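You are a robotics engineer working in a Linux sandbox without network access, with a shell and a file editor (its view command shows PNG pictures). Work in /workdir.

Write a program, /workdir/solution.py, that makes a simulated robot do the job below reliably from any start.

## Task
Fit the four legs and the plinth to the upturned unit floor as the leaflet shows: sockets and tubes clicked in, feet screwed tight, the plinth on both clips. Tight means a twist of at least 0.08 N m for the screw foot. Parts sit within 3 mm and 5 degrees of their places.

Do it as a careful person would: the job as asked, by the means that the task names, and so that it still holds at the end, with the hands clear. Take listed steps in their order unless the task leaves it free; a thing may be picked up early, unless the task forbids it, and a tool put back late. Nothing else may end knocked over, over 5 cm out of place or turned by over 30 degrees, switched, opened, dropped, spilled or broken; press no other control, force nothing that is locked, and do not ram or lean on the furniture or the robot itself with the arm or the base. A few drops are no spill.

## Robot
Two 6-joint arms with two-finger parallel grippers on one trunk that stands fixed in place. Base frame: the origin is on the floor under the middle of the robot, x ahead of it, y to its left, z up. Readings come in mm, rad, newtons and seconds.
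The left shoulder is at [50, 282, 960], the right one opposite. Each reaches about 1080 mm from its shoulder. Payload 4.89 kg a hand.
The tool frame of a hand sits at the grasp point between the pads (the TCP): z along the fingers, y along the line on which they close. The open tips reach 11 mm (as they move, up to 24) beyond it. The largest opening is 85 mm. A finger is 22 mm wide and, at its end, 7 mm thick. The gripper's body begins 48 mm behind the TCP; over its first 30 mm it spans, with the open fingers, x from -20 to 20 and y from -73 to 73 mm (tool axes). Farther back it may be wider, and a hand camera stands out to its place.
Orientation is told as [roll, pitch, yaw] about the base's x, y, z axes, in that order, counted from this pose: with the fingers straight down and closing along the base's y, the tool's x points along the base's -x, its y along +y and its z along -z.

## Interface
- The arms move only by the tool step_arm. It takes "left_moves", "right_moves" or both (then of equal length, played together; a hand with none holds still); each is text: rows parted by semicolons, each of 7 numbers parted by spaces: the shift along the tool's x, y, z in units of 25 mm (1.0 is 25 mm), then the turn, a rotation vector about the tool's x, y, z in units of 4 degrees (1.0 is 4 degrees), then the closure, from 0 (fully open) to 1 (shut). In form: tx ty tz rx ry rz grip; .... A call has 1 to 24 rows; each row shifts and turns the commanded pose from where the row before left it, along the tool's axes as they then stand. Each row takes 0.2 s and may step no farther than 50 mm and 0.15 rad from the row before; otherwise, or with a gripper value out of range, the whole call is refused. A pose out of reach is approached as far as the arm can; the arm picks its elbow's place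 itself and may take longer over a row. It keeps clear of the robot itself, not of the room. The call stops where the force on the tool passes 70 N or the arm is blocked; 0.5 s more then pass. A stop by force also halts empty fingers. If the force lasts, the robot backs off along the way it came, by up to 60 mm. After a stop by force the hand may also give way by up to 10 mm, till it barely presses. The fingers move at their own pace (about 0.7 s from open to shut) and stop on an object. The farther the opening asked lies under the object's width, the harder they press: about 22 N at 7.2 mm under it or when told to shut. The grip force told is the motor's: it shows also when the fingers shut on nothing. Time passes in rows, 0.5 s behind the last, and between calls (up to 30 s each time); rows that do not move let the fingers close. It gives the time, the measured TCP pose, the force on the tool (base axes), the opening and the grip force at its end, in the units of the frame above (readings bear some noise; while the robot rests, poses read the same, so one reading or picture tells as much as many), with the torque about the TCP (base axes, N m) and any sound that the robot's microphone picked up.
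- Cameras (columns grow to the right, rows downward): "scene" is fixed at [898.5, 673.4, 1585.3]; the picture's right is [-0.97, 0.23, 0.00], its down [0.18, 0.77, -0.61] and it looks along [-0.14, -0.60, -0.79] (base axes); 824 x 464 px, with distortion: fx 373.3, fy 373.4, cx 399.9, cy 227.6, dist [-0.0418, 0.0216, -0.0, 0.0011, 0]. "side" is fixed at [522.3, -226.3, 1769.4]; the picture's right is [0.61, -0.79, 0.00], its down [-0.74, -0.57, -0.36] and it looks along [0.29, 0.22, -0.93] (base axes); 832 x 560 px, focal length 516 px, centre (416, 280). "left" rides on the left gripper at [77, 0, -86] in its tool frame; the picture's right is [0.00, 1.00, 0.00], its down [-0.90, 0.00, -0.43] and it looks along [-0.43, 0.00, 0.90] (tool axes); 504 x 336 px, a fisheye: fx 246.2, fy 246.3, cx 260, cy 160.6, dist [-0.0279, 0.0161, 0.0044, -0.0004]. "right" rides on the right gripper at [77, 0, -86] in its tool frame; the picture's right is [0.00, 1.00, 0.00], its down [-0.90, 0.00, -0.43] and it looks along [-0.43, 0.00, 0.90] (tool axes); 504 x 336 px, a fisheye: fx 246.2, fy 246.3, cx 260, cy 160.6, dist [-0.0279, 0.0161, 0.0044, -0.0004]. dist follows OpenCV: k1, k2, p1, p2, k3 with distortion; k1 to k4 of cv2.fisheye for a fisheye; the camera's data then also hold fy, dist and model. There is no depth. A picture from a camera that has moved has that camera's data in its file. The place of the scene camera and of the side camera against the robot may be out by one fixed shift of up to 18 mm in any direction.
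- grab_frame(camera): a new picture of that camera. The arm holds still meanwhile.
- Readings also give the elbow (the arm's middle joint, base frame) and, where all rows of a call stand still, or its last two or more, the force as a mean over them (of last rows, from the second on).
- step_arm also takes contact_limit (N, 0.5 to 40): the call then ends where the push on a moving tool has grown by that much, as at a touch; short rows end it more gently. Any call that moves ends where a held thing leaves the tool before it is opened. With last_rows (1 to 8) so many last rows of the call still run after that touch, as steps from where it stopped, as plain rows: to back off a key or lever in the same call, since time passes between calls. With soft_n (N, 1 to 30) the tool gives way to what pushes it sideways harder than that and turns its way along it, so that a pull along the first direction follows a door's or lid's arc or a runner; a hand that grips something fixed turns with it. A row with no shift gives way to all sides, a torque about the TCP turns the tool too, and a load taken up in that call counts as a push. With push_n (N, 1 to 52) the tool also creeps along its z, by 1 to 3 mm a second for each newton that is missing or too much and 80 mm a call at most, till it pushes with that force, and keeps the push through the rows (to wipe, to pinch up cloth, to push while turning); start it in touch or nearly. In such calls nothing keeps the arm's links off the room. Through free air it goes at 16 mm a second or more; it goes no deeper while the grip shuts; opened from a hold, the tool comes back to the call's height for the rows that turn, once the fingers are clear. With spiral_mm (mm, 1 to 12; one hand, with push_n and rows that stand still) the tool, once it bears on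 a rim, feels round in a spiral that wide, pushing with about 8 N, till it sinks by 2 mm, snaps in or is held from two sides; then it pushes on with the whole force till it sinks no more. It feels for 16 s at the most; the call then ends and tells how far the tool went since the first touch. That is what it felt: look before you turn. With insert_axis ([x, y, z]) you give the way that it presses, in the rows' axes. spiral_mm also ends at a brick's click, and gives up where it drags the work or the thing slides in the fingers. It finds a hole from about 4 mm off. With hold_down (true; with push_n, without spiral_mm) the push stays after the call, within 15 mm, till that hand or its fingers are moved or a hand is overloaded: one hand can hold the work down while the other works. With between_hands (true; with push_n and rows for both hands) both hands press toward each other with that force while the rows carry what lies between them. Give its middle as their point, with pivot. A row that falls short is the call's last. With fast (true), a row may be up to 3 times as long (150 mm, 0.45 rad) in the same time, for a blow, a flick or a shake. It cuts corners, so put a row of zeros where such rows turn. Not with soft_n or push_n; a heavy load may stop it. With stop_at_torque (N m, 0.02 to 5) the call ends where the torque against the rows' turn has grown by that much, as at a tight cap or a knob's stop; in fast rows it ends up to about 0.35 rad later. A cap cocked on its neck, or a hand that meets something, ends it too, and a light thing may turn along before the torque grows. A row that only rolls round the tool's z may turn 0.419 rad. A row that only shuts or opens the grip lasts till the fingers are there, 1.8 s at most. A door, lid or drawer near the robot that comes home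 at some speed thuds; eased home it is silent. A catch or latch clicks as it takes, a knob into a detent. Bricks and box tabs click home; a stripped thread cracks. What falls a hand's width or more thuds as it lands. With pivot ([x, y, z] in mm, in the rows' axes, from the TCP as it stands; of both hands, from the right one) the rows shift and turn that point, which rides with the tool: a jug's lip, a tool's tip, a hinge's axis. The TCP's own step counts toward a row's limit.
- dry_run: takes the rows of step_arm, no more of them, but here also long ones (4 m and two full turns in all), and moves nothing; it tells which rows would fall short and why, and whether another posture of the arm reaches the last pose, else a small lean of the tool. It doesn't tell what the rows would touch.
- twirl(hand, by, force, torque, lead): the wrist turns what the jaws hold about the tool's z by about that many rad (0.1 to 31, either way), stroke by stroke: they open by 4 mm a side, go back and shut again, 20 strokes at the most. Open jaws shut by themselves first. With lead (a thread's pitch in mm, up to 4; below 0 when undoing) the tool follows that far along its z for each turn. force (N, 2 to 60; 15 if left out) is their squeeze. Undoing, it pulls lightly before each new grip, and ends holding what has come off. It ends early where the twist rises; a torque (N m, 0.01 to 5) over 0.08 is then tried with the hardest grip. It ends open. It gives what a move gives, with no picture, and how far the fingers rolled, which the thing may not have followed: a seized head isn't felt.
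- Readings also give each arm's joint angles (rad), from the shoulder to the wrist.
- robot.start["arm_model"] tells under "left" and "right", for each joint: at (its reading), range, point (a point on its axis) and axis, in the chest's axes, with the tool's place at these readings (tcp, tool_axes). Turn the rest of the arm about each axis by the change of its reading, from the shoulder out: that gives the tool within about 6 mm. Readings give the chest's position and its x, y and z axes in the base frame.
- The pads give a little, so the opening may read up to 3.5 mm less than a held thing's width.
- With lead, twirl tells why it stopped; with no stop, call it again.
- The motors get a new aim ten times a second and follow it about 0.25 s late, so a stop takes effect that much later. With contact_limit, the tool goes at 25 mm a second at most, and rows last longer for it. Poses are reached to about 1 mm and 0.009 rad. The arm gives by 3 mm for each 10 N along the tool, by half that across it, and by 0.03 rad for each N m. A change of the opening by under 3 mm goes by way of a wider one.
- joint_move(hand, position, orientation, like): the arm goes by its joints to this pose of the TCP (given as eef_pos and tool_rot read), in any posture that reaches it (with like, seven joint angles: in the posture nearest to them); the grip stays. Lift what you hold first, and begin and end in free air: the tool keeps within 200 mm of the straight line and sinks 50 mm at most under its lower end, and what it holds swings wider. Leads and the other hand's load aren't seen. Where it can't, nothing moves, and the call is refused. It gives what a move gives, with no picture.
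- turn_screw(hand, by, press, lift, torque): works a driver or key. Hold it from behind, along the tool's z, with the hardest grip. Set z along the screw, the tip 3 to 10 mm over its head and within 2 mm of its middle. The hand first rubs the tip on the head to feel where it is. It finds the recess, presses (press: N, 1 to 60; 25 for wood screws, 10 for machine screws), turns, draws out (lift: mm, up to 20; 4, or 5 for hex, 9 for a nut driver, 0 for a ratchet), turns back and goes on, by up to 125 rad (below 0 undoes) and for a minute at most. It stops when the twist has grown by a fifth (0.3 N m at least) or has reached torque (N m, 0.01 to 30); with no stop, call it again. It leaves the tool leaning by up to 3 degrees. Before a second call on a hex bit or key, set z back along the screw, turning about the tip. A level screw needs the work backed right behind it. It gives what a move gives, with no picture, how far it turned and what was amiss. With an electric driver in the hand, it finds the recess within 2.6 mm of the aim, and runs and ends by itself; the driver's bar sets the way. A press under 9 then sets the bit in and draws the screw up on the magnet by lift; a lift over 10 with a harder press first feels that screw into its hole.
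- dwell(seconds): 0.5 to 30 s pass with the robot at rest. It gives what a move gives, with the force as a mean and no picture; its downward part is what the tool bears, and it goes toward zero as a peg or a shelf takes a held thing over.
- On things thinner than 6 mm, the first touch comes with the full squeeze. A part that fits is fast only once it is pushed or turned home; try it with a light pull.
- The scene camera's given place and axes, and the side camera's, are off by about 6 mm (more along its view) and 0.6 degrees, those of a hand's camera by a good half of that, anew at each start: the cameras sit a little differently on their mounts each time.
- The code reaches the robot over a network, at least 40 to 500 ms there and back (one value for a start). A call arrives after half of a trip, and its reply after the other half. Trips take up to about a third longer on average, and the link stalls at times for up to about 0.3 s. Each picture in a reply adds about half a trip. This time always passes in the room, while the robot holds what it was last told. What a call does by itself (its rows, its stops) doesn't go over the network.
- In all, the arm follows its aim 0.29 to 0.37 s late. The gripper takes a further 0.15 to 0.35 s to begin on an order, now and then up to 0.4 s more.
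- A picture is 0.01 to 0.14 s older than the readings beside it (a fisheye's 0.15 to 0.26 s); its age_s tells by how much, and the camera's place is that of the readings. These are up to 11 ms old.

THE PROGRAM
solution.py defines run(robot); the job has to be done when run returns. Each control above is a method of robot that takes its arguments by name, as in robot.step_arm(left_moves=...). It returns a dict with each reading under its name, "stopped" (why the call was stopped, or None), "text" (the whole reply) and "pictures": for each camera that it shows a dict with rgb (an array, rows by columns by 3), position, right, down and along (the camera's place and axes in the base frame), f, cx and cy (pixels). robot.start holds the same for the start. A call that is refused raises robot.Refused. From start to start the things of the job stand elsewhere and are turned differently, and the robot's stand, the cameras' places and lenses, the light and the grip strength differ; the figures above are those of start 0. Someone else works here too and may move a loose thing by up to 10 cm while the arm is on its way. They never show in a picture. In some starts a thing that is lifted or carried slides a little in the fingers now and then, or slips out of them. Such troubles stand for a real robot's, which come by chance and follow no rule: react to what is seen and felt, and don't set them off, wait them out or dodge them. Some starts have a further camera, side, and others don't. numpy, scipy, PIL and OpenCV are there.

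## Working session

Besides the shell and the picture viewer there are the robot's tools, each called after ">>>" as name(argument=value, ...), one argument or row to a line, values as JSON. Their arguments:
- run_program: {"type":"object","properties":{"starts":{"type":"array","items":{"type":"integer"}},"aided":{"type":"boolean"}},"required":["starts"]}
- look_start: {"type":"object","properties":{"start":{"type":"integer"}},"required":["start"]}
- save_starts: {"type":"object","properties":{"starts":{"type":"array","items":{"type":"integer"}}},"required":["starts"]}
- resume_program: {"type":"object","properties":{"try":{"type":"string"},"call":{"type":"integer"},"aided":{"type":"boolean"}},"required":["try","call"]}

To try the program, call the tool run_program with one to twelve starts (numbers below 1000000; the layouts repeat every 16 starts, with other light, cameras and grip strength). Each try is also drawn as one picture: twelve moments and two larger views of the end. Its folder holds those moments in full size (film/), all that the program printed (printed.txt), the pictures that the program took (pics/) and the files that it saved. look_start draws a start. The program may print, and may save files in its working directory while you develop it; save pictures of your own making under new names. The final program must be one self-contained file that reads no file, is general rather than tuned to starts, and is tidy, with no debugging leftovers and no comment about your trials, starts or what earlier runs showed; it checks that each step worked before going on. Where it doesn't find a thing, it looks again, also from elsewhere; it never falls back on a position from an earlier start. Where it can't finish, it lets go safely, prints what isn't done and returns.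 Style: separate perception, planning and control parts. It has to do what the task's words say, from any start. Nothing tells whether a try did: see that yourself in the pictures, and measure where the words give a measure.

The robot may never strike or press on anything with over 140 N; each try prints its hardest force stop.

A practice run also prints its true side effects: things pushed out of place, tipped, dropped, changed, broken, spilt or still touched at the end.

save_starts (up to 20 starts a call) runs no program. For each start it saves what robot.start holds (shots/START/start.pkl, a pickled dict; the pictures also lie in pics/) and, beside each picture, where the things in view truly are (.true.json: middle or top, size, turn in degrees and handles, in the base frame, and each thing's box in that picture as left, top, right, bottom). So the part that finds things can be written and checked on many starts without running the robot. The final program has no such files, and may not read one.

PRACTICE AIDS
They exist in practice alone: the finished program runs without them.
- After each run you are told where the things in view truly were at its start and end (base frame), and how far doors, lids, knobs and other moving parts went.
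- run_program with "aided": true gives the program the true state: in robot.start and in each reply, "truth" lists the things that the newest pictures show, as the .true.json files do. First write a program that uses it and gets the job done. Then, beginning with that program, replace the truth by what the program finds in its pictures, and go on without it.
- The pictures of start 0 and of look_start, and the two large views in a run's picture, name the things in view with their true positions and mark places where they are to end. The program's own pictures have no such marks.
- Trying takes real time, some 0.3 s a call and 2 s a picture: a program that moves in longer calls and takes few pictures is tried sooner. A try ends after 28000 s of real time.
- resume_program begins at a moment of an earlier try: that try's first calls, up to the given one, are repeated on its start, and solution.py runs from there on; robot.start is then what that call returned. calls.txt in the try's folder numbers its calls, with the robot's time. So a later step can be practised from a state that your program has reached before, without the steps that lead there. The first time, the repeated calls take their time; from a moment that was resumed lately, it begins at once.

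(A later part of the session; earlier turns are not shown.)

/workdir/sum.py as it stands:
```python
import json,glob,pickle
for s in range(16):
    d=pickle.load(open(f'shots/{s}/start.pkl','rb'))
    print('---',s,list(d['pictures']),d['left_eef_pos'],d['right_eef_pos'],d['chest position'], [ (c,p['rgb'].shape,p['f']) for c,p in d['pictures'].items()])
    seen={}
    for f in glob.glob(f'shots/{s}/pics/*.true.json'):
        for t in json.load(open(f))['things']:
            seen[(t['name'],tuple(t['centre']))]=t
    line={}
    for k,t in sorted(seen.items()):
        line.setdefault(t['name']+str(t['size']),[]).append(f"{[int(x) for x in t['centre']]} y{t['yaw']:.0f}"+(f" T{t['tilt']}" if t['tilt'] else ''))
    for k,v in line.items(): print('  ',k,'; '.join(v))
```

View /workdir/pics/sc0.png

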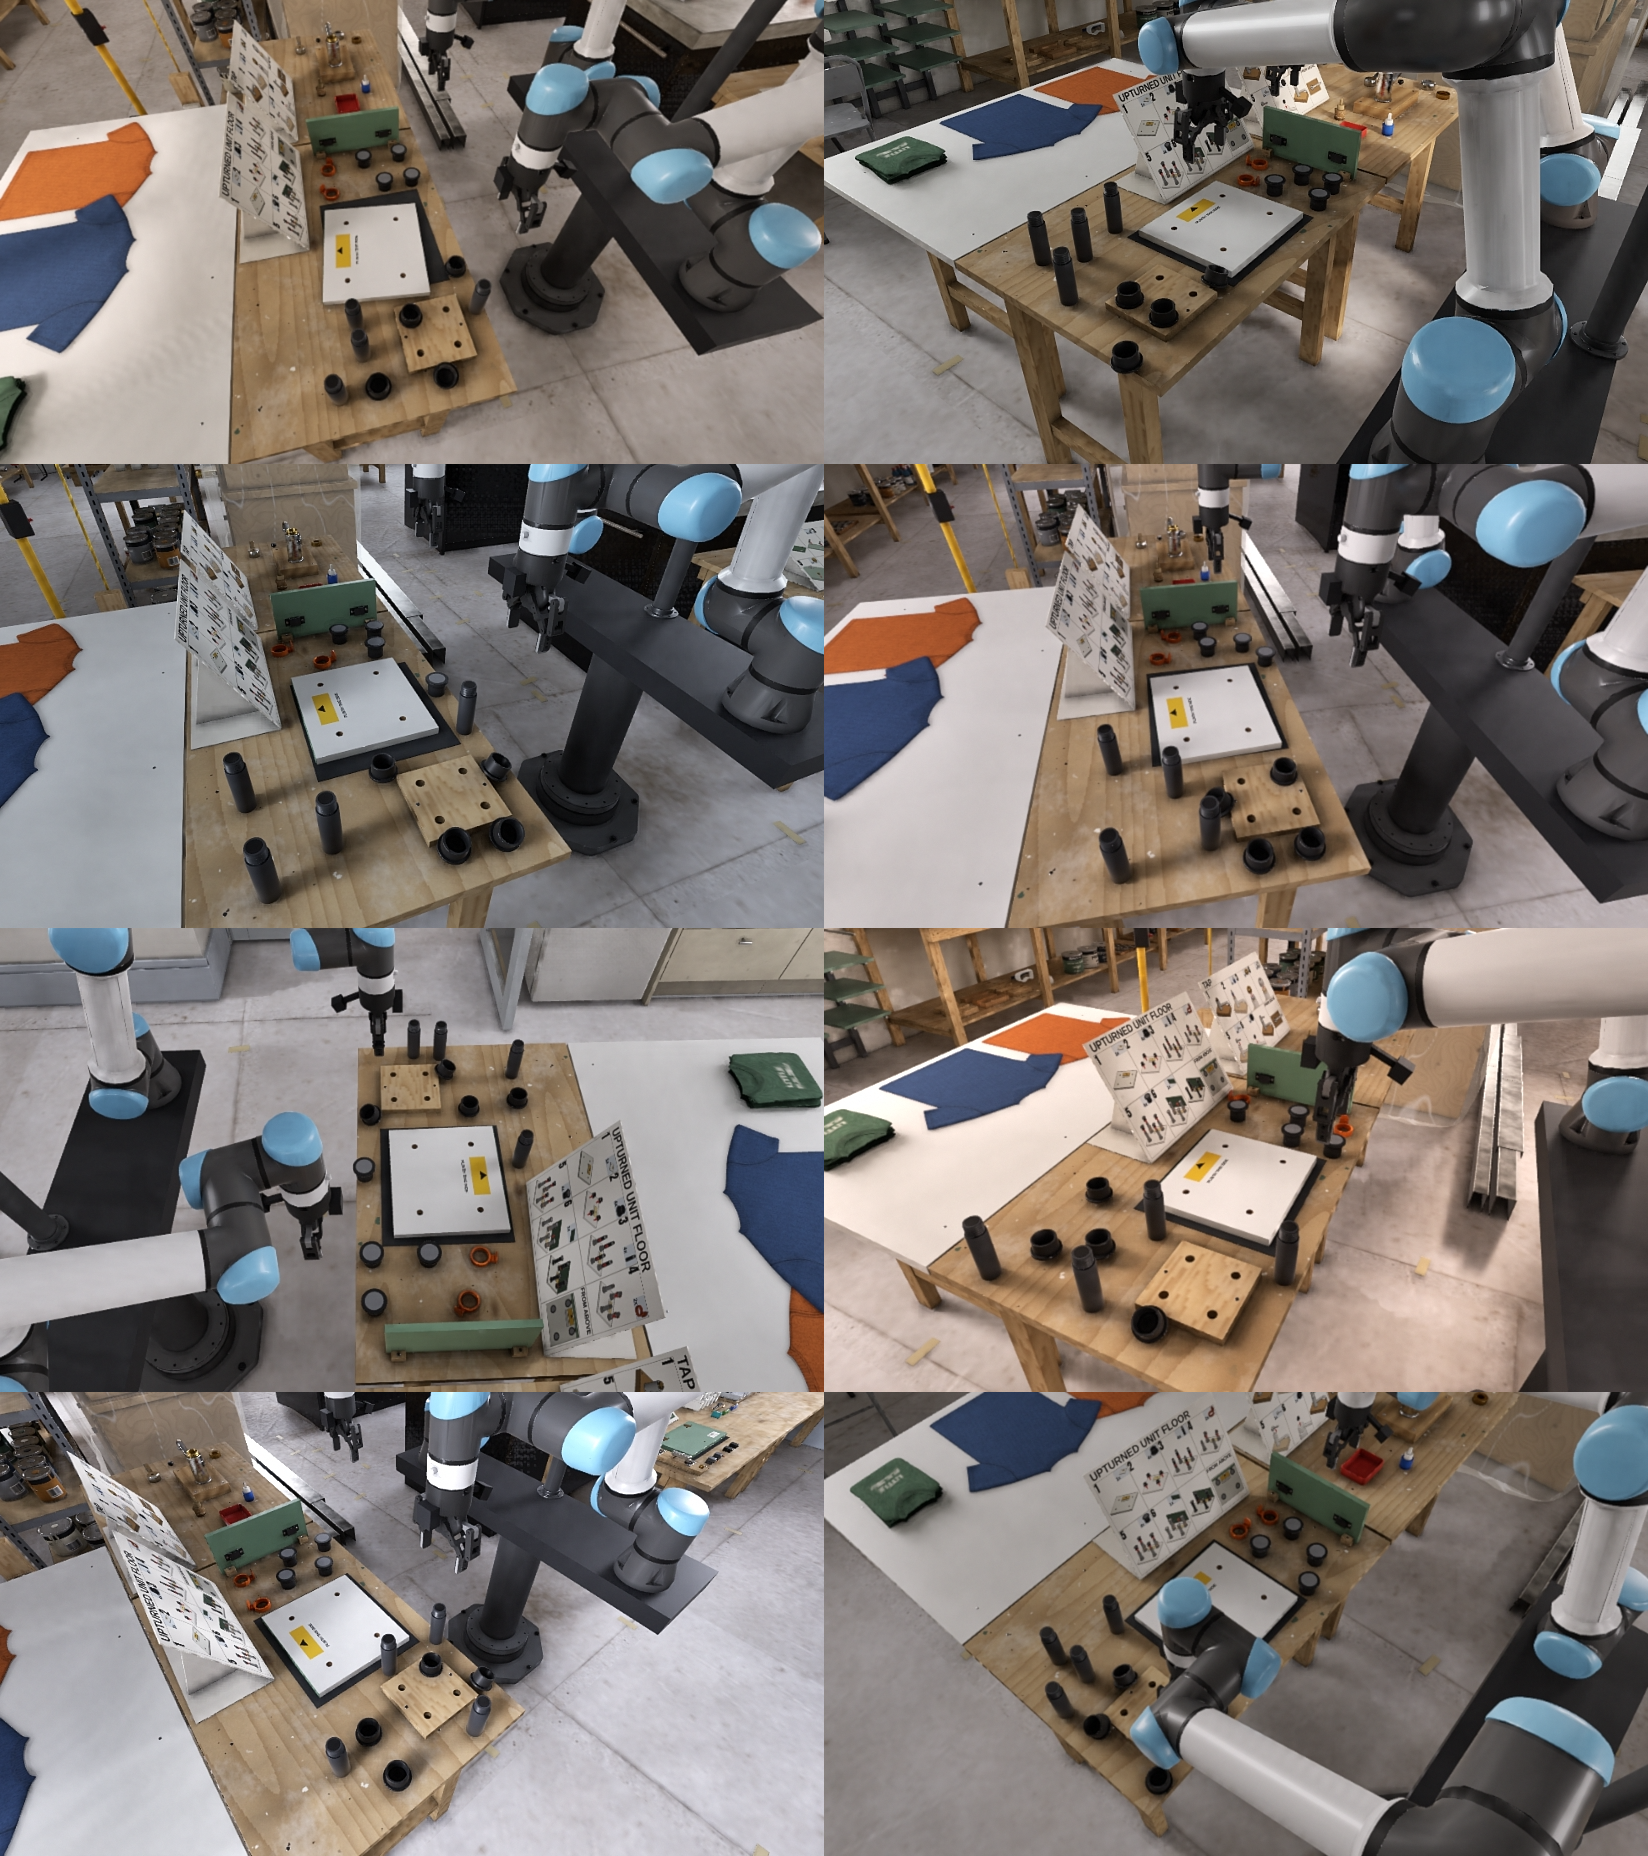

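View /workdir/pics/sc1.png

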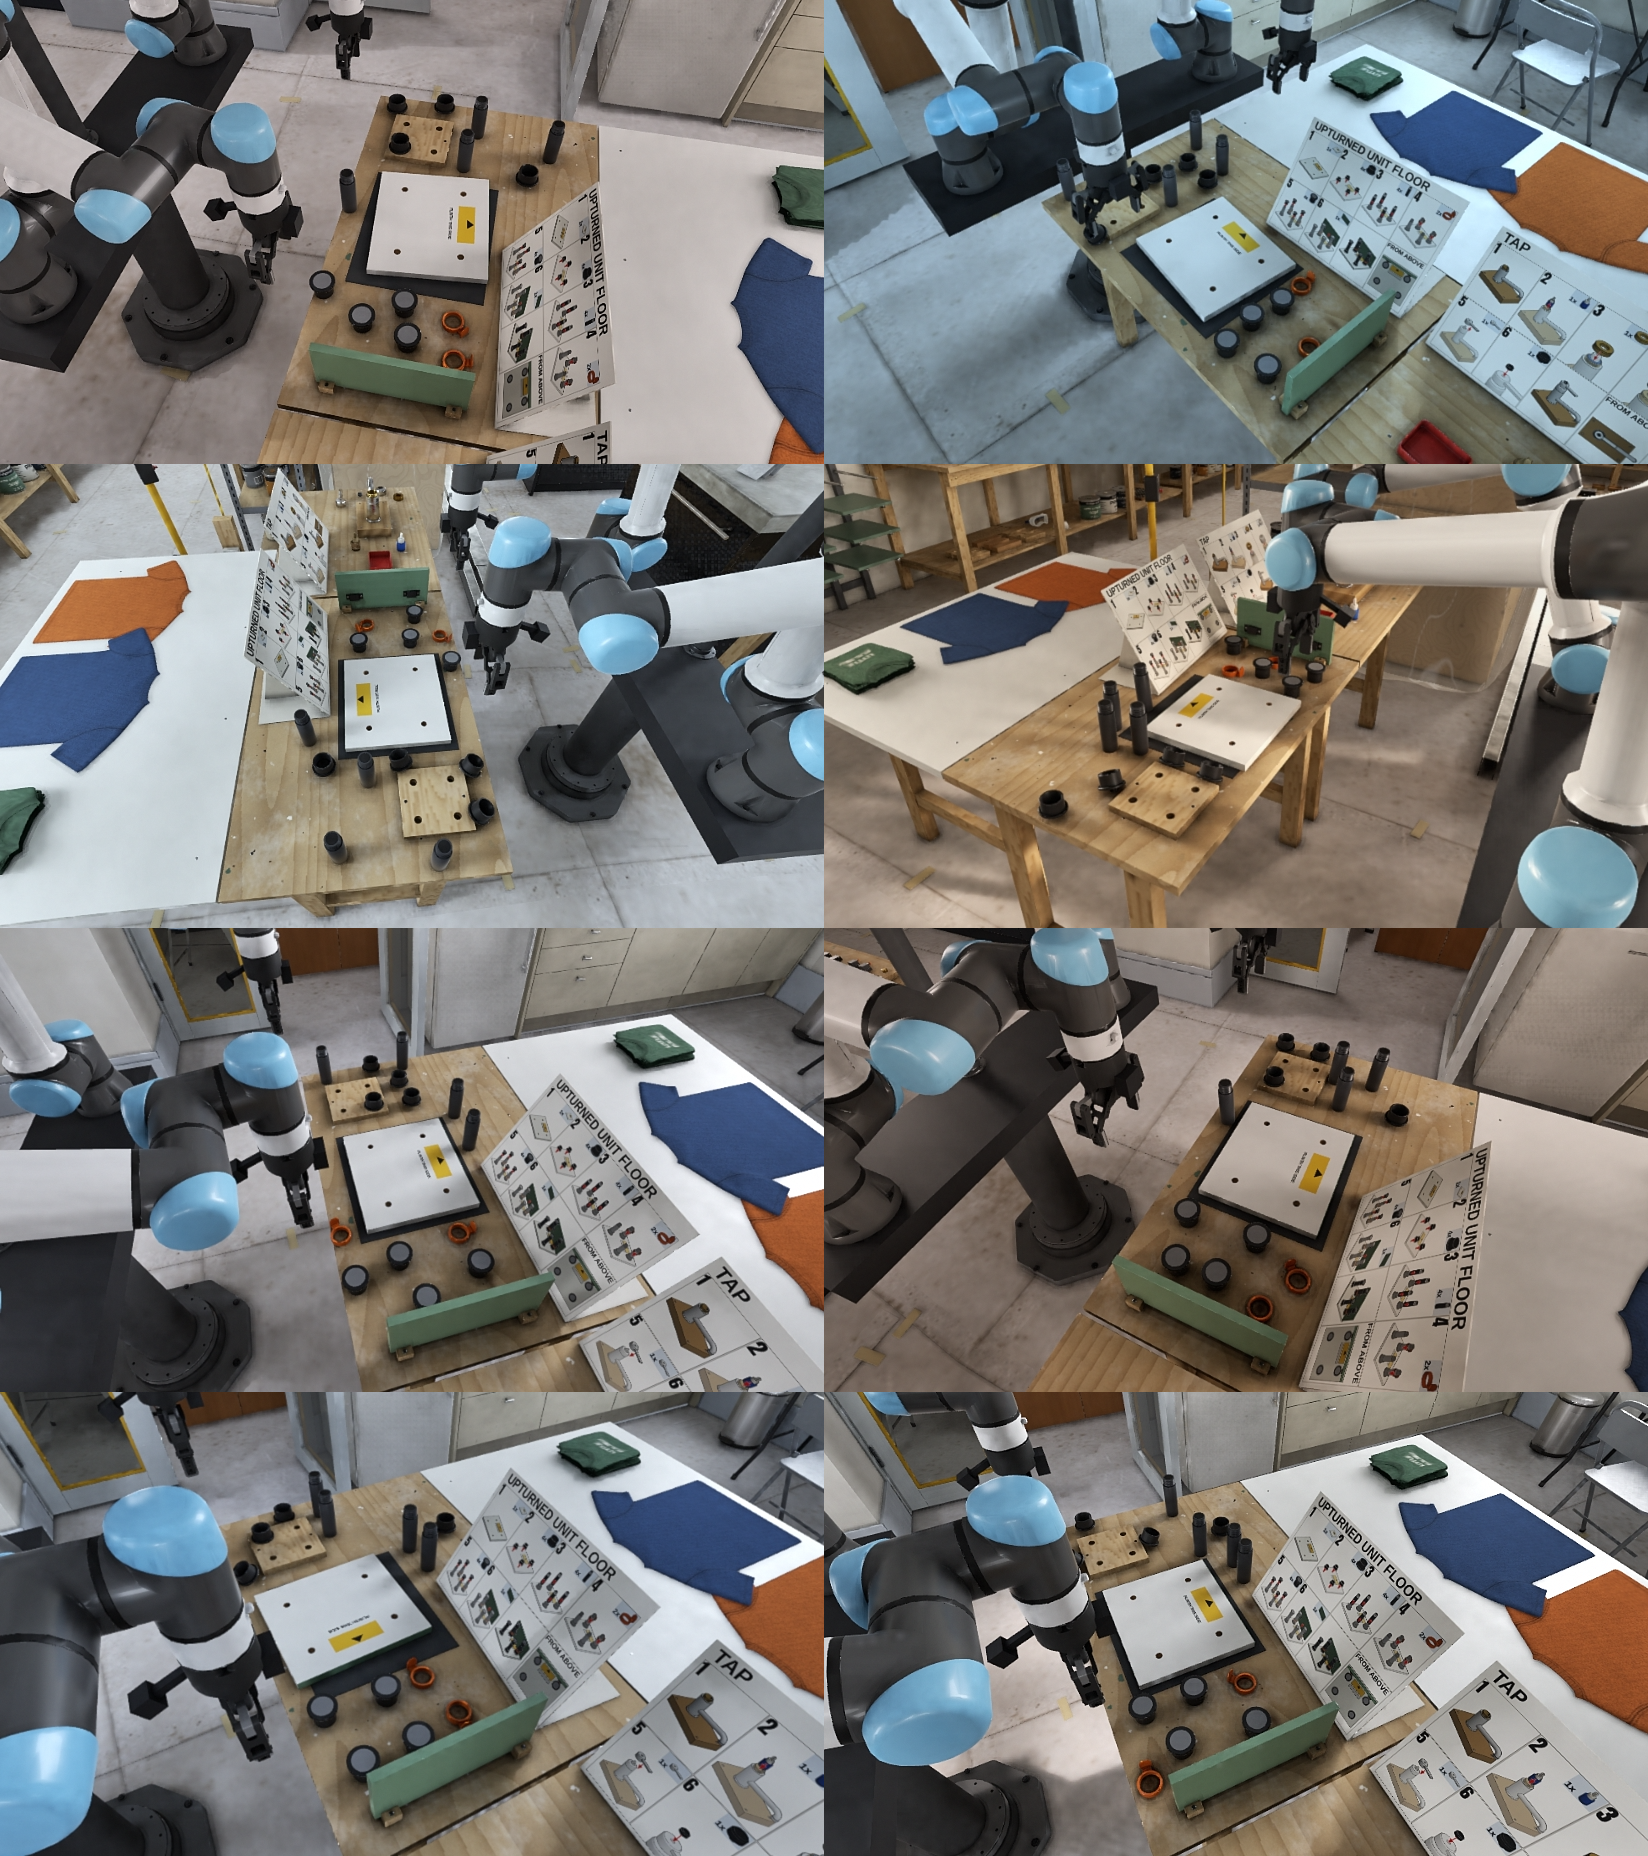

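```bash
mkdir -p /workdir/dev && cd /workdir && cat > dev/base0.py <<'E'
import numpy as np, cv2, pickle, json
from scipy.spatial.transform import Rotation as Rot
R0=np.diag([-1.,1,-1])
def rot_of(rpy): return Rot.from_euler('xyz',rpy).as_matrix()@R0
def rpy_of(R): return Rot.from_matrix(R@R0).as_euler('xyz')
def Rz(a): return Rot.from_rotvec([0,0,a]).as_matrix()
def Ry(a): return Rot.from_rotvec([0,a,0]).as_matrix()
def Rx(a): return Rot.from_rotvec([a,0,0]).as_matrix()
D=np.pi/180
class H:
    def __init__(s,robot):
        s.r=robot; s.last=robot.start; s.grip={'left':0.,'right':0.}; s.n=0
    def pose(s,h): return np.array(s.last[h+'_eef_pos'],float),rot_of(s.last[h+'_tool_rot'])
    def rows(s,p,R,p1,R1,g,step=45,ang=0.14,n=None):
        w=Rot.from_matrix(R.T@R1).as_rotvec()
        n=n or int(max(1,np.ceil(np.linalg.norm(p1-p)/step),np.ceil(np.linalg.norm(w)/ang)))
        out=[];Rc=R
        for i in range(n):
            t=Rc.T@(p1-p)/n/25
            out.append(list(t)+list(w/n/(4*D))+[g]); Rc=Rc@Rot.from_rotvec(w/n).as_matrix()
        return out
    def send(s,h,rows,**kw):
        for i in range(0,len(rows),24):
            txt='; '.join(' '.join(f'{v:.4f}' for v in r) for r in rows[i:i+24])
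            s.last=s.r.step_arm(**{h+'_moves':txt},**kw)
            if s.last['stopped']: break
        s.rep(h); return s.last
    def rep(s,h):
        L=s.last
        extra=[l for l in L['text'].split('\n') if not l.startswith(('left_','right_','chest','t:'))]
        print(f"t{L['t']:.1f}",h,L[h+'_eef_pos'],L[h+'_tool_rot'],'F',L[h+'_wrist_force'],'M',L[h+'_moment'],'w',L[h+'_width'],'gf',L[h+'_grip_force'],'STOP' if L['stopped'] else '',extra,list(L.get('pictures',{})))
    def go(s,h,p1,R1=None,g=None,step=45,ang=0.14,n=None,**kw):
        p,R=s.pose(h)
        if g is not None: s.grip[h]=g
        return s.send(h,s.rows(p,R,np.array(p1,float),R if R1 is None else R1,s.grip[h],step,ang,n),**kw)
    def rel(s,h,d,g=None,step=45,n=None,**kw):
        p,R=s.pose(h); return s.go(h,p+np.array(d,float),R,g,step,n=n,**kw)
    def setgrip(s,h,g,**kw):
        s.grip[h]=g; return s.send(h,[[0]*6+[g]],**kw)
    def pic(s,c,name=None):
        r=s.r.grab_frame(camera=c); s.last={**s.last,**r}
        p=r['pictures'][c]
        name=name or f'p{s.n:03d}'; s.n+=1
        pickle.dump((p,{k:v for k,v in r.items() if k!='pictures'}),open(name+'.pkl','wb'))
        return p
    def truth(s,name,r=None):
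        return [t for t in (r or s.r.start)['truth'] if name in t['name']]
E
cat > dev/e1.py <<'E'
def run(robot):
    h=H(robot)
    print(type(robot.start['truth']), str(robot.start['truth'])[:600])
    print([m for m in dir(robot) if not m.startswith('_')])
    # panel from above
    h.go('left',[700,0,1000],rot_of([0,25*D,0])); print(h.last['text']); print({k:v for k,v in h.last.items() if k not in('pictures','text','truth')})
    h.pic('left','panel')
    h.go('left',[700,250,1000],rot_of([0,0,0]))
    # socket in the block from above, tilted socket
    h.go('left',[595,345,830],rot_of([0,0,0])); h.pic('left','sock_block')
    h.go('left',[588,191,830],rot_of([0,0,0])); h.pic('left','sock_tilt')
    h.go('left',[575,467,830],rot_of([0,0,0])); h.pic('left','sock_up')
    h.go('left',[575,467,950],rot_of([0,0,0]))
    h.go('left',[797,406,900],rot_of([0,0,0])); h.pic('left','tube')
    h.go('left',[600,406,1000],rot_of([0,0,0]))
    h.go('right',[787,-220,900],rot_of([0,0,0]))
    h.go('right',[787,-220,800],rot_of([0,0,0])); h.pic('right','clip')
    h.go('right',[572,-221,830],rot_of([0,0,0])); h.pic('right','foot')
    h.go('right',[572,-221,930],rot_of([0,0,0]))
    h.go('right',[710,-300,900],rot_of([-40*D,0,0])@Rz(90*D)); h.pic('right','plinth')
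    h.pic('scene','scene'); h.pic('side','side')
E
cat dev/base0.py dev/e1.py > solution.py
```

```text
(no output)
```

>>> run_program(
  starts=[1],
  aided=true,
)

```text
start 1: the program ran to its end; ended at 25 s after 23 calls; force stops 0; side effects: none; picture: runs/002_start1/film.png
truly, at the start (base frame, mm): unit floor panel middle [710.0, 0.0, 731.0], turned -90.0 degrees; plinth clip middle [787.0, -220.0, 735.0], turned 97.0 degrees; plinth clip middle [824.0, -318.0, 735.0], turned -77.0 degrees; sage plinth middle [710.0, -401.0, 796.0], turned -180.0 degrees; leg socket middle [575.0, 467.0, 741.0], turned 62.0 degrees; leg socket middle [588.0, 191.0, 742.0], turned -80.0 degrees; leg socket middle [685.0, 345.0, 747.0], turned -90.0 degrees; leg socket middle [595.0, 345.0, 747.0], turned 103.0 degrees; leg tube middle [910.0, 163.0, 782.0], turned 146.0 degrees; leg tube middle [883.0, 286.0, 782.0], turned -169.0 degrees; leg tube middle [797.0, 406.0, 782.0], turned -43.0 degrees; leg tube middle [947.0, 350.0, 782.0], turned 115.0 degrees; screw foot middle [572.0, -221.0, 741.0], turned 37.0 degrees; screw foot middle [584.0, -316.0, 741.0], turned -138.0 degrees; screw foot middle [701.0, -217.0, 741.0], turned -114.0 degrees; screw foot middle [673.0, -311.0, 741.0], turned -104.0 degrees
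truly, at the end (base frame, mm): unit floor panel middle [710.0, 0.0, 731.0], turned -90.0 degrees; plinth clip middle [841.0, -204.0, 735.0], turned 96.0 degrees; plinth clip middle [824.0, -318.0, 735.0], turned -77.0 degrees; sage plinth middle [710.0, -401.0, 796.0], turned -180.0 degrees; leg socket middle [575.0, 467.0, 741.0], turned 62.0 degrees; leg socket middle [588.0, 191.0, 742.0], turned -80.0 degrees; leg socket middle [685.0, 345.0, 747.0], turned -90.0 degrees; leg socket middle [595.0, 345.0, 747.0], turned 103.0 degrees; leg tube middle [910.0, 163.0, 782.0], turned 146.0 degrees; leg tube middle [883.0, 286.0, 782.0], turned -169.0 degrees; leg tube middle [797.0, 406.0, 782.0], turned -43.0 degrees; leg tube middle [947.0, 350.0, 782.0], turned 115.0 degrees; screw foot middle [572.0, -221.0, 741.0], turned 37.0 degrees; screw foot middle [584.0, -316.0, 741.0], turned -138.0 degrees; screw foot middle [701.0, -217.0, 741.0], turned -114.0 degrees; screw foot middle [673.0, -311.0, 741.0], turned -104.0 degrees
rip_force': 0.0, 'right_joint angles': [-0.003, 0.471, 0.0, 1.384, 1.855, 1.571, -0.003], 'right_elbow': [254.9, -413.5, 1338.6], "left joints allow a turn about the tool's z of": [3.316, -2.618], 'chest position': [0.2, -0.0, 959.9], 'chest axes': [[1.0, -0.0001, 0.0], [0.0001, 1.0, 0.0], [0.0, 0.0, 1.0]]}
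t3.9 left [701.4, 250.3, 1000.0] [-0.007, 0.007, 0.002] F [-0.5, -0.1, -0.1] M [-0.03, 0.01, -0.01] w 85.0 gf 0.2  ["left joints allow a turn about the tool's z of: [2.967, -2.967]"] []
t5.6 left [596.0, 347.3, 829.3] [0.0, -0.002, 0.002] F [0.1, -0.1, 0.2] M [-0.01, 0.0, -0.03] w 85.0 gf 0.0  ["left joints allow a turn about the tool's z of: [2.793, -3.142]"] []
t7.2 left [584.2, 190.3, 830.5] [0.005, 0.0, 0.002] F [0.7, -0.6, 0.5] M [-0.01, 0.0, -0.01] w 85.0 gf 0.0  ["left joints allow a turn about the tool's z of: [3.142, -2.793]"] []
t9.4 left [577.8, 464.4, 829.5] [-0.002, -0.002, 0.002] F [0.2, 0.1, -0.7] M [-0.01, -0.01, 0.01] w 85.0 gf 0.1  ["left joints allow a turn about the tool's z of: [2.618, -3.316]"] []
t11.1 left [574.5, 467.1, 949.3] [0.002, -0.002, -0.005] F [-1.0, 0.3, 0.2] M [0.03, 0.0, -0.01] w 85.0 gf 0.1  ["left joints allow a turn about the tool's z of: [2.618, -3.316]"] []
t13.0 left [797.6, 408.2, 899.1] [0.004, 0.009, 0.002] F [0.5, -0.4, -0.5] M [0.04, 0.03, 0.0] w 85.0 gf 0.0  ["left joints allow a turn about the tool's z of: [2.793, -3.142]"] []
t15.0 left [600.4, 407.6, 997.9] [-0.005, -0.005, 0.002] F [-0.2, -0.4, -0.4] M [0.0, -0.02, 0.0] w 85.0 gf 0.0  ["left joints allow a turn about the tool's z of: [2.793, -3.142]"] []
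t16.5 right [784.9, -218.3, 900.3] [-0.002, 0.002, 0.0] F [-0.5, 0.5, -0.8] M [0.03, 0.0, 0.01] w 84.9 gf 0.1  ["right joints allow a turn about the tool's z of: [2.967, -3.142]"] []
t17.8 right [789.0, -222.0, 798.7] [0.0, 0.002, 0.0] F [0.4, 0.3, -0.7] M [-0.02, 0.02, 0.04] w 84.9 gf 0.1  ["right joints allow a turn about the tool's z of: [2.967, -3.142]"] []
t19.6 right [572.2, -221.0, 828.8] [0.002, -0.007, 0.0] F [-0.6, -0.5, 0.6] M [-0.05, -0.05, 0.02] w 84.9 gf 0.0  ["right joints allow a turn about the tool's z of: [2.793, -3.142]"] []
t21.0 right [571.8, -222.4, 930.5] [0.0, 0.004, 0.0] F [0.5, 0.8, -1.3] M [0.0, 0.0, 0.01] w 84.9 gf 0.1  ["right joints allow a turn about the tool's z of: [2.793, -3.142]"] []
t24.3 right [710.5, -298.3, 901.4] [0.002, -0.698, -1.571] F [0.0, -0.1, 0.2] M [0.02, -0.02, 0.0] w 84.9 gf 0.0  ["right joints allow a turn about the tool's z of: [1.222, -4.887]"] []
```

>>> save_starts(
  starts=[16,17,25,41,30,1000,1001,1002,1003,1004,1005,1006,1007,1008,1009,1010],
)

```text
shots/16: start.pkl, pics/000_scene.true.json, pics/000_right.true.json, pics/000_left.true.json, pics/000_side.true.json
shots/17: start.pkl, pics/000_scene.true.json, pics/000_right.true.json, pics/000_left.true.json, pics/000_side.true.json
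shots/25: start.pkl, pics/000_scene.true.json, pics/000_right.true.json, pics/000_left.true.json, pics/000_side.true.json
shots/41: start.pkl, pics/000_scene.true.json, pics/000_right.true.json, pics/000_left.true.json, pics/000_side.true.json
shots/30: start.pkl, pics/000_scene.true.json, pics/000_right.true.json, pics/000_left.true.json, pics/000_side.true.json
shots/1000: start.pkl, pics/000_scene.true.json, pics/000_right.true.json, pics/000_left.true.json, pics/000_side.true.json
shots/1001: start.pkl, pics/000_scene.true.json, pics/000_right.true.json, pics/000_left.true.json, pics/000_side.true.json
shots/1002: start.pkl, pics/000_scene.true.json, pics/000_right.true.json, pics/000_left.true.json, pics/000_side.true.json
shots/1003: start.pkl, pics/000_scene.true.json, pics/000_right.true.json, pics/000_left.true.json, pics/000_side.true.json
shots/1004: start.pkl, pics/000_scene.true.json, pics/000_right.true.json, pics/000_left.true.json, pics/000_side.true.json
shots/1005: start.pkl, pics/000_scene.true.json, pics/000_right.true.json, pics/000_left.true.json, pics/000_side.true.json
shots/1006: start.pkl, pics/000_scene.true.json, pics/000_right.true.json, pics/000_left.true.json, pics/000_side.true.json
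shots/1007: start.pkl, pics/000_scene.true.json, pics/000_right.true.json, pics/000_left.true.json, pics/000_side.true.json
shots/1008: start.pkl, pics/000_scene.true.json, pics/000_right.true.json, pics/000_left.true.json, pics/000_side.true.json
shots/1009: start.pkl, pics/000_scene.true.json, pics/000_right.true.json, pics/000_left.true.json, pics/000_side.true.json
shots/1010: start.pkl, pics/000_scene.true.json, pics/000_right.true.json, pics/000_left.true.json, pics/000_side.true.json
```

```bash
cd /workdir; ls -R runs/002_start1 | head -70; head -c 5000 runs/002_start1/printed.txt; cat runs/002_start1/calls.txt | cut -c1-200 | head -8; sed -i 's/range(16)/[16,17,25,41,30,1000,1001,1002]/' sum.py; python3 sum.py | cut -c1-250
```

```text
runs/002_start1:
calls.txt
clip.pkl
film
film.png
foot.pkl
panel.pkl
pics
plinth.pkl
printed.txt
scene.pkl
side.pkl
sock_block.pkl
sock_tilt.pkl
sock_up.pkl
solution.py
tube.pkl

runs/002_start1/film:
00_0s.png
01_6s.png
02_6s.png
03_11s.png
04_11s.png
05_16s.png
06_16s.png
07_24s.png
08_24s.png
09_24s.png
10_24s.png
11_25s.png

runs/002_start1/pics:
000_left.json
000_left.png
000_right.json
000_right.png
000_scene.json
000_scene.png
000_side.json
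000_side.png
002_left.json
002_left.png
006_left.json
006_left.png
008_left.json
008_left.png
010_left.json
010_left.png
014_left.json
014_left.png
019_right.json
019_right.png
021_right.json
021_right.png
025_right.json
025_right.png
026_scene.json
026_scene.png
027_side.json
027_side.png
<class 'list'> [{'name': 'unit floor panel', 'centre': [710.0, 0.0, 731.0], 'size': [300.0, 270.0, 18.0], 'yaw': -90.0, 'tilt': 0, 'foot_top_z': [722.0, 740.0]}, {'name': 'plinth clip', 'centre': [787.0, -220.0, 735.0], 'size': [46.0, 60.0, 30.0], 'yaw': 97.0, 'tilt': 0, 'foot_top_z': [720.0, 750.0]}, {'name': 'plinth clip', 'centre': [824.0, -318.0, 735.0], 'size': [46.0, 60.0, 30.0], 'yaw': -77.0, 'tilt': 0, 'foot_top_z': [720.0, 750.0]}, {'name': 'sage plinth', 'centre': [710.0, -401.0, 796.0], 'size': [300.0, 24.0, 140.0], 'yaw': -180.0, 'tilt': 0, 'foot_top_z': [726.0, 866.0]}, {'name': 'leg socket', 'c
['Refused', 'start']
t1.9 left [698.7, -1.4, 999.6] [0.003, 0.433, -0.002] F [0.0, -0.5, 0.1] M [0.03, 0.01, 0.0] w 85.0 gf 0.2  ["left joints allow a turn about the tool's z of: [3.316, -2.618]"] []
t: 1.9
left_eef_pos: [698.7, -1.4, 999.6]
left_tool_rot: [0.003, 0.433, -0.002]
left_wrist_force: [0.0, -0.5, 0.1]
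left_moment: [0.03, 0.01, 0.0]
left_width: 85.0
left_grip_force: 0.2
left_joint angles: [0.36, 1.044, 0.0, 0.307, 0.941, 1.426, 0.328]
left_elbow: [400.2, 284.3, 1175.2]
right_eef_pos: [729.4, -288.1, 986.7]
right_tool_rot: [0.0, 0.0, 0.0]
right_wrist_force: [0.5, 0.1, -0.4]
right_moment: [-0.01, 0.0, -0.01]
right_width: 84.9
right_grip_force: 0.0
right_joint angles: [-0.003, 0.471, 0.0, 1.384, 1.855, 1.571, -0.003]
right_elbow: [254.9, -413.5, 1338.6]
left joints allow a turn about the tool's z of: [3.316, -2.618]
chest position: [0.2, -0.0, 959.9]
chest axes: [[1.0, -0.0001, 0.0], [0.0001, 1.0, 0.0], [0.0, 0.0, 1.0]]
{'stopped': None, 't': 1.9, 'left_eef_pos': [698.7, -1.4, 999.6], 'left_tool_rot': [0.003, 0.433, -0.002], 'left_wrist_force': [0.0, -0.5, 0.1], 'left_moment': [0.03, 0.01, 0.0], 'left_width': 85.0, 'left_grip_force': 0.2, 'left_joint angles': [0.36, 1.044, 0.0, 0.307, 0.941, 1.426, 0.328], 'left_elbow': [400.2, 284.3, 1175.2], 'right_eef_pos': [729.4, -288.1, 986.7], 'right_tool_rot': [0.0, 0.0, 0.0], 'right_wrist_force': [0.5, 0.1, -0.4], 'right_moment': [-0.01, 0.0, -0.01], 'right_width': 84.9, 'right_grip_force': 0.0, 'right_joint angles': [-0.003, 0.471, 0.0, 1.384, 1.855, 1.571, -0.003], 'right_elbow': [254.9, -413.5, 1338.6], "left joints allow a turn about the tool's z of": [3.316, -2.618], 'chest position': [0.2, -0.0, 959.9], 'chest axes': [[1.0, -0.0001, 0.0], [0.0001, 1.0, 0.0], [0.0, 0.0, 1.0]]}
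t3.9 left [701.4, 250.3, 1000.0] [-0.007, 0.007, 0.002] F [-0.5, -0.1, -0.1] M [-0.03, 0.01, -0.01] w 85.0 gf 0.2  ["left joints allow a turn about the tool's z of: [2.967, -2.967]"] []
t5.6 left [596.0, 347.3, 829.3] [0.0, -0.002, 0.002] F [0.1, -0.1, 0.2] M [-0.01, 0.0, -0.03] w 85.0 gf 0.0  ["left joints allow a turn about the tool's z of: [2.793, -3.142]"] []
t7.2 left [584.2, 190.3, 830.5] [0.005, 0.0, 0.002] F [0.7, -0.6, 0.5] M [-0.01, 0.0, -0.01] w 85.0 gf 0.0  ["left joints allow a turn about the tool's z of: [3.142, -2.793]"] []
t9.4 left [577.8, 464.4, 829.5] [-0.002, -0.002, 0.002] F [0.2, 0.1, -0.7] M [-0.01, -0.01, 0.01] w 85.0 gf 0.1  ["left joints allow a turn about the tool's z of: [2.618, -3.316]"] []
t11.1 left [574.5, 467.1, 949.3] [0.002, -0.002, -0.005] F [-1.0, 0.3, 0.2] M [0.03, 0.0, -0.01] w 85.0 gf 0.1  ["left joints allow a turn about the tool's z of: [2.618, -3.316]"] []
t13.0 left [797.6, 408.2, 899.1] [0.004, 0.009, 0.002] F [0.5, -0.4, -0.5] M [0.04, 0.03, 0.0] w 85.0 gf 0.0  ["left joints allow a turn about the tool's z of: [2.793, -3.142]"] []
t15.0 left [600.4, 407.6, 997.9] [-0.005, -0.005, 0.002] F [-0.2, -0.4, -0.4] M [0.0, -0.02, 0.0] w 85.0 gf 0.0  ["left joints allow a turn about the tool's z of: [2.793, -3.142]"] []
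t16.5 right [784.9, -218.3, 900.3] [-0.002, 0.002, 0.0] F [-0.5, 0.5, -0.8] M [0.03, 0.0, 0.01] w 84.9 gf 0.1  ["right joints allow a turn about the tool's z of: [2.967, -3.142]"] []
t17.8 right [789.0, -222.0, 798.7] [0.0, 0.002, 0.0] F [0.4, 0.3, -0.7] M [-0.02, 0.02, 0.04] w 84.9 gf 0.1  ["right joints allow a turn about the tool's z of: [2.967, -3.142]"] []
t19.6 right [572.2, -221.0, 828.8] [0.002, -0.007, 0.0] F [-0.6, -0.5, 0.6] M [-0.05, -0.05, 0.02] w 84.9 gf 0.0  ["right joints allow a turn about the tool's z of: [2.793, -3.142]"] []
t21.0 right [571.8, -222.4, 930.5] [0.0, 0.004, 0.0] F [0.5, 0.8, -1.3] M [0.0, 0.0, 0.01] w 84.9 gf 0.1  ["right joints allow a turn about the tool's z of: [2.793, -3.142]"] []
t24.3 right [710.5, -298.3, 901.4] [0.002, -0.698, -1.571] F [0.0, -0.1, 0.2] M [0.02, -0.02, 0.0] w 84.9 gf 0.0  ["right joints allow a turn about the tool's z of: [1.222, -4.887]"] []
1 1.9 s step_arm
2 2.0 s grab_frame
3 3.9 s step_arm
4 5.6 s step_arm
5 5.7 s grab_frame
6 7.2 s step_arm
7 7.3 s grab_frame
8 9.4 s step_arm
--- 16 ['scene', 'right', 'left', 'side'] [685.3, 327.7, 994.2] [678.0, -253.3, 1060.4] [0.1, 0.0, 960.1] [('scene', (464, 824, 3), 352.6), ('right', (336, 504, 3), 246.2), ('left', (336, 504, 3), 246.2), ('side', (560, 832, 3), 769.3)]
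   leg socket[58.0, 58.0, 42.0] [634, 196, 741] y84; [745, 458, 741] y5 T27; [785, 305, 747] y-90; [893, 445, 741] y-141
   leg tube[37.0, 37.0, 125.0] [618, 313, 782] y9; [914, 364, 782] y7; [916, 292, 782] y166; [979, 444, 782] y-141
   plinth clip[46.0, 60.0, 30.0] [919, -269, 735] y164; [927, -158, 735] y-134
   sage plinth[300.0, 24.0, 140.0] [810, -351, 796] y-180
   screw foot[56.0, 56.0, 42.0] [665, -151, 741] y100; [679, -273, 741] y-56; [753, -150, 741] y-27; [799, -270, 741] y62
   unit floor panel[300.0, 270.0, 18.0] [835, 85, 731] y-97
--- 17 ['scene', 'right', 'left', 'side'] [527.1, 190.4, 1057.1] [529.7, -311.1, 976.2] [0.1, 0.1, 959.8] [('scene', (464, 824, 3), 478.3), ('right', (336, 504, 3), 246.2), ('left', (336, 504, 3), 246.2), ('side', (560, 832, 3), 522.2)]
   leg socket[58.0, 58.0, 42.0] [575, 467, 741] y62; [588, 191, 742] y-80 T23; [595, 345, 747] y103; [685, 345, 747] y-90
   leg tube[37.0, 37.0, 125.0] [797, 406, 782] y-43; [883, 286, 782] y-169; [910, 163, 782] y146; [947, 350, 782] y115
   plinth clip[46.0, 60.0, 30.0] [787, -220, 735] y97; [824, -318, 735] y-77
   sage plinth[300.0, 24.0, 140.0] [710, -401, 796] y-180
   screw foot[56.0, 56.0, 42.0] [572, -221, 741] y37; [584, -316, 741] y-138; [673, -311, 741] y-104; [701, -217, 741] y-114
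   unit floor panel[300.0, 270.0, 18.0] [710, 0, 731] y-90
--- 25 ['scene', 'right', 'left', 'side'] [618.9, 200.5, 1037.6] [513.5, -224.7, 1010.3] [-0.0, 0.1, 960.1] [('scene', (464, 824, 3), 547.1), ('right', (336, 504, 3), 246.2), ('left', (336, 504, 3), 246.2), ('side', (560, 832, 3), 595.6)]
   leg socket[58.0, 58.0, 42.0] [310, -15, 741] y177; [334, 90, 741] y177; [404, -263, 741] y11 T28; [429, 85, 741] y0
   leg tube[37.0, 37.0, 125.0] [218, -232, 782] y15; [269, 173, 782] y19; [411, 155, 782] y25; [420, -36, 782] y-10
   plinth clip[46.0, 60.0, 30.0] [855, 23, 735] y3; [992, -92, 735] y-79
   sage plinth[300.0, 24.0, 140.0] [1051, -90, 796] y-90
   screw foot[56.0, 56.0, 42.0] [854, -142, 741] y-5; [867, -61, 741] y-14; [870, -228, 741] y121; [970, -206, 741] y-52
   unit floor panel[300.0, 270.0, 18.0] [645, -73, 731] y-5
--- 41 ['scene', 'right', 'left', 'side'] [640.6, 183.0, 989.5] [676.9, -312.5, 980.1] [0.1, 0.3, 960.0] [('scene', (464, 824, 3), 560.0), ('right', (336, 504, 3), 246.2), ('left', (336, 504, 3), 246.2), ('side', (560, 832, 3), 769.3)]
   leg socket[58.0, 58.0, 42.0] [310, -15, 741] y177; [334, 90, 741] y177; [404, -263, 741] y11 T28; [429, 85, 741] y0
   leg tube[37.0, 37.0, 125.0] [218, -232, 782] y15; [269, 173, 782] y19; [410, 155, 782] y25; [420, -36, 782] y-10
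   plinth clip[46.0, 60.0, 30.0] [855, 23, 735] y3; [992, -92, 735] y-79
   sage plinth[300.0, 24.0, 140.0] [1051, -90, 796] y-90
   screw foot[56.0, 56.0, 42.0] [854, -141, 741] y-5; [867, -60, 741] y-14; [870, -227, 741] y121; [970, -205, 741] y-52
   unit floor panel[300.0, 270.0, 18.0] [645, -73, 731] y-5
--- 30 ['scene', 'right', 'left', 'side'] [543.4, 137.9, 1067.3] [536.3, -338.8, 1019.5] [0.1, 0.1, 960.0] [('scene', (464, 824, 3), 412.7), ('right', (336, 504, 3), 246.2), ('left', (336, 504, 3), 246.2), ('side', (560, 832, 3), 632.2)]
   leg socket[58.0, 58.0, 42.0] [572, 225, 741] y112 T27; [645, 345, 747] y-90; [721, 411, 741] y-171; [1084, 181, 741] y27
   leg tube[37.0, 37.0, 125.0] [809, 303, 782] y106; [816, 395, 782] y-178; [966, 154, 782] y-18; [974, 73, 782] y5
   plinth clip[46.0, 60.0, 30.0] [804, -202, 735] y8; [827, -313, 735] y171
   sage plinth[300.0, 24.0, 140.0] [760, -401, 796] y-180
   screw foot[56.0, 56.0, 42.0] [605, -204, 741] y23; [629, -330, 741] y60; [725, -215, 741] y-82; [731, -330, 741] y-61
   unit floor panel[300.0, 270.0, 18.0] [725, 17, 731] y-178
--- 1000 ['scene', 'right', 'left', 'side'] [697.5, 262.0, 1016.7] [658.8, -325.7, 1069.2] [0.0, -0.1, 960.1] [('scene', (464, 824, 3), 565.6), ('right', (336, 504, 3), 246.2), ('left', (336, 504, 3), 246.2), ('side', (560, 832, 3), 562.6)]
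   leg socket[58.0, 58.0, 42.0] [655, 363, 741] y-78; [695, 205, 747] y-90; [785, 390, 741] y117; [1031, 164, 741] y-149
   leg tube[37.0, 37.0, 125.0] [613, -11, 782] y-102; [868, 179, 782] y23; [887, 310, 782] y171; [1085, 256, 782] y-70
   plinth clip[46.0, 60.0, 30.0] [911, -281, 735] y-129; [927, -365, 735] y-82
   sage plinth[300.0, 24.0, 140.0] [810, -451, 796] y-180
   screw foot[56.0, 56.0, 42.0] [616, -253, 741] y-118; [719, -317, 741] y12; [799, -263, 741] y92; [820, -343, 741] y-99
   unit floor panel[300.0, 270.0, 18.0] [818, -28, 731] y-84
--- 1001 ['scene', 'right', 'left', 'side'] [541.2, 146.1, 1069.7] [707.9, -388.1, 979.1] [0.0, -0.1, 960.0] [('scene', (464, 824, 3), 410.8), ('right', (336, 504, 3), 246.2), ('left', (336, 504, 3), 246.2), ('side', (560, 832, 3), 769.3)]
   leg socket[58.0, 58.0, 42.0] [310, -15, 741] y177; [334, 90, 741] y177; [404, -263, 741] y11 T28; [429, 85, 741] y0
   leg tube[37.0, 37.0, 125.0] [218, -232, 782] y15; [269, 173, 782] y19; [411, 155, 782] y25; [420, -36, 782] y-10
   plinth clip[46.0, 60.0, 30.0] [855, 23, 735] y3; [992, -92, 735] y-79
   sage plinth[300.0, 24.0, 140.0] [1051, -90, 796] y-90
   screw foot[56.0, 56.0, 42.0] [854, -142, 741] y-5; [867, -61, 741] y-14; [870, -228, 741] y121; [970, -206, 741] y-52
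   unit floor panel[300.0, 270.0, 18.0] [645, -73, 731] y-5
--- 1002 ['scene', 'right', 'left', 'side'] [666.0, 317.1, 997.8] [612.6, -322.3, 984.8] [0.0, -0.0, 960.1] [('scene', (464, 824, 3), 360.9), ('right', (336, 504, 3), 246.2), ('left', (336, 504, 3), 246.2), ('side', (560, 832, 3), 586.2)]
   leg socket[58.0, 58.0, 42.0] [640, 278, 741] y-37 T27; [641, 391, 741] y83 T27; [810, 247, 741] y-31 T27; [998, 240, 741] y-74
   leg tube[37.0, 37.0, 125.0] [751, 486, 782] y10; [892, 286, 782] y-62; [962, 452, 782] y48; [1038, 158, 782] y-7
   plinth clip[46.0, 60.0, 30.0] [635, -185, 735] y55; [877, -256, 735] y-60
   sage plinth[300.0, 24.0, 140.0] [810, -351, 796] y-180
   screw foot[56.0, 56.0, 42.0] [629, -62, 741] y93; [712, -279, 741] y-121; [738, -169, 741] y133; [898, -165, 741] y-92
   unit floor panel[300.0, 270.0, 18.0] [810, 50, 731] y-90
```

```bash
cd /workdir; cat > dev/mont.py <<'E'
import sys,pickle,numpy as np,cv2
def load(f):
    if f.endswith('.pkl'):
        d=pickle.load(open(f,'rb')); return cv2.cvtColor(np.asarray(d[0]['rgb']),cv2.COLOR_RGB2BGR)
    return cv2.imread(f)
def mont(files,out,cols=2,scale=1.7,gamma=0.7,crop=None):
    ims=[]
    for f in files:
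        im=load(f)
        if crop: im=im[crop[1]:crop[3],crop[0]:crop[2]]
        im=(255*(im/255.)**gamma).astype(np.uint8)
        im=cv2.resize(im,None,fx=scale,fy=scale,interpolation=cv2.INTER_CUBIC)
        cv2.putText(im,f.split('/')[-1],(5,18),0,0.6,(0,255,255),2); ims.append(im)
    h=max(i.shape[0] for i in ims);w=max(i.shape[1] for i in ims)
    rows=(len(ims)+cols-1)//cols
    W=np.zeros((rows*h,cols*w,3),np.uint8)
    for k,i in enumerate(ims): W[k//cols*h:k//cols*h+i.shape[0],k%cols*w:k%cols*w+i.shape[1]]=i
    cv2.imwrite(out,W)
if __name__=='__main__':
    a=sys.argv[1:]; kw={}
    while '=' in a[0]:
        k,v=a.pop(0).split('='); kw[k]=eval(v)
    mont(a,'/workdir/pics/m.png',**kw)
E
cd runs/002_start1; python3 ../../dev/mont.py panel.pkl sock_block.pkl sock_tilt.pkl sock_up.pkl tube.pkl clip.pkl foot.pkl plinth.pkl
```

```text
(no output)
```

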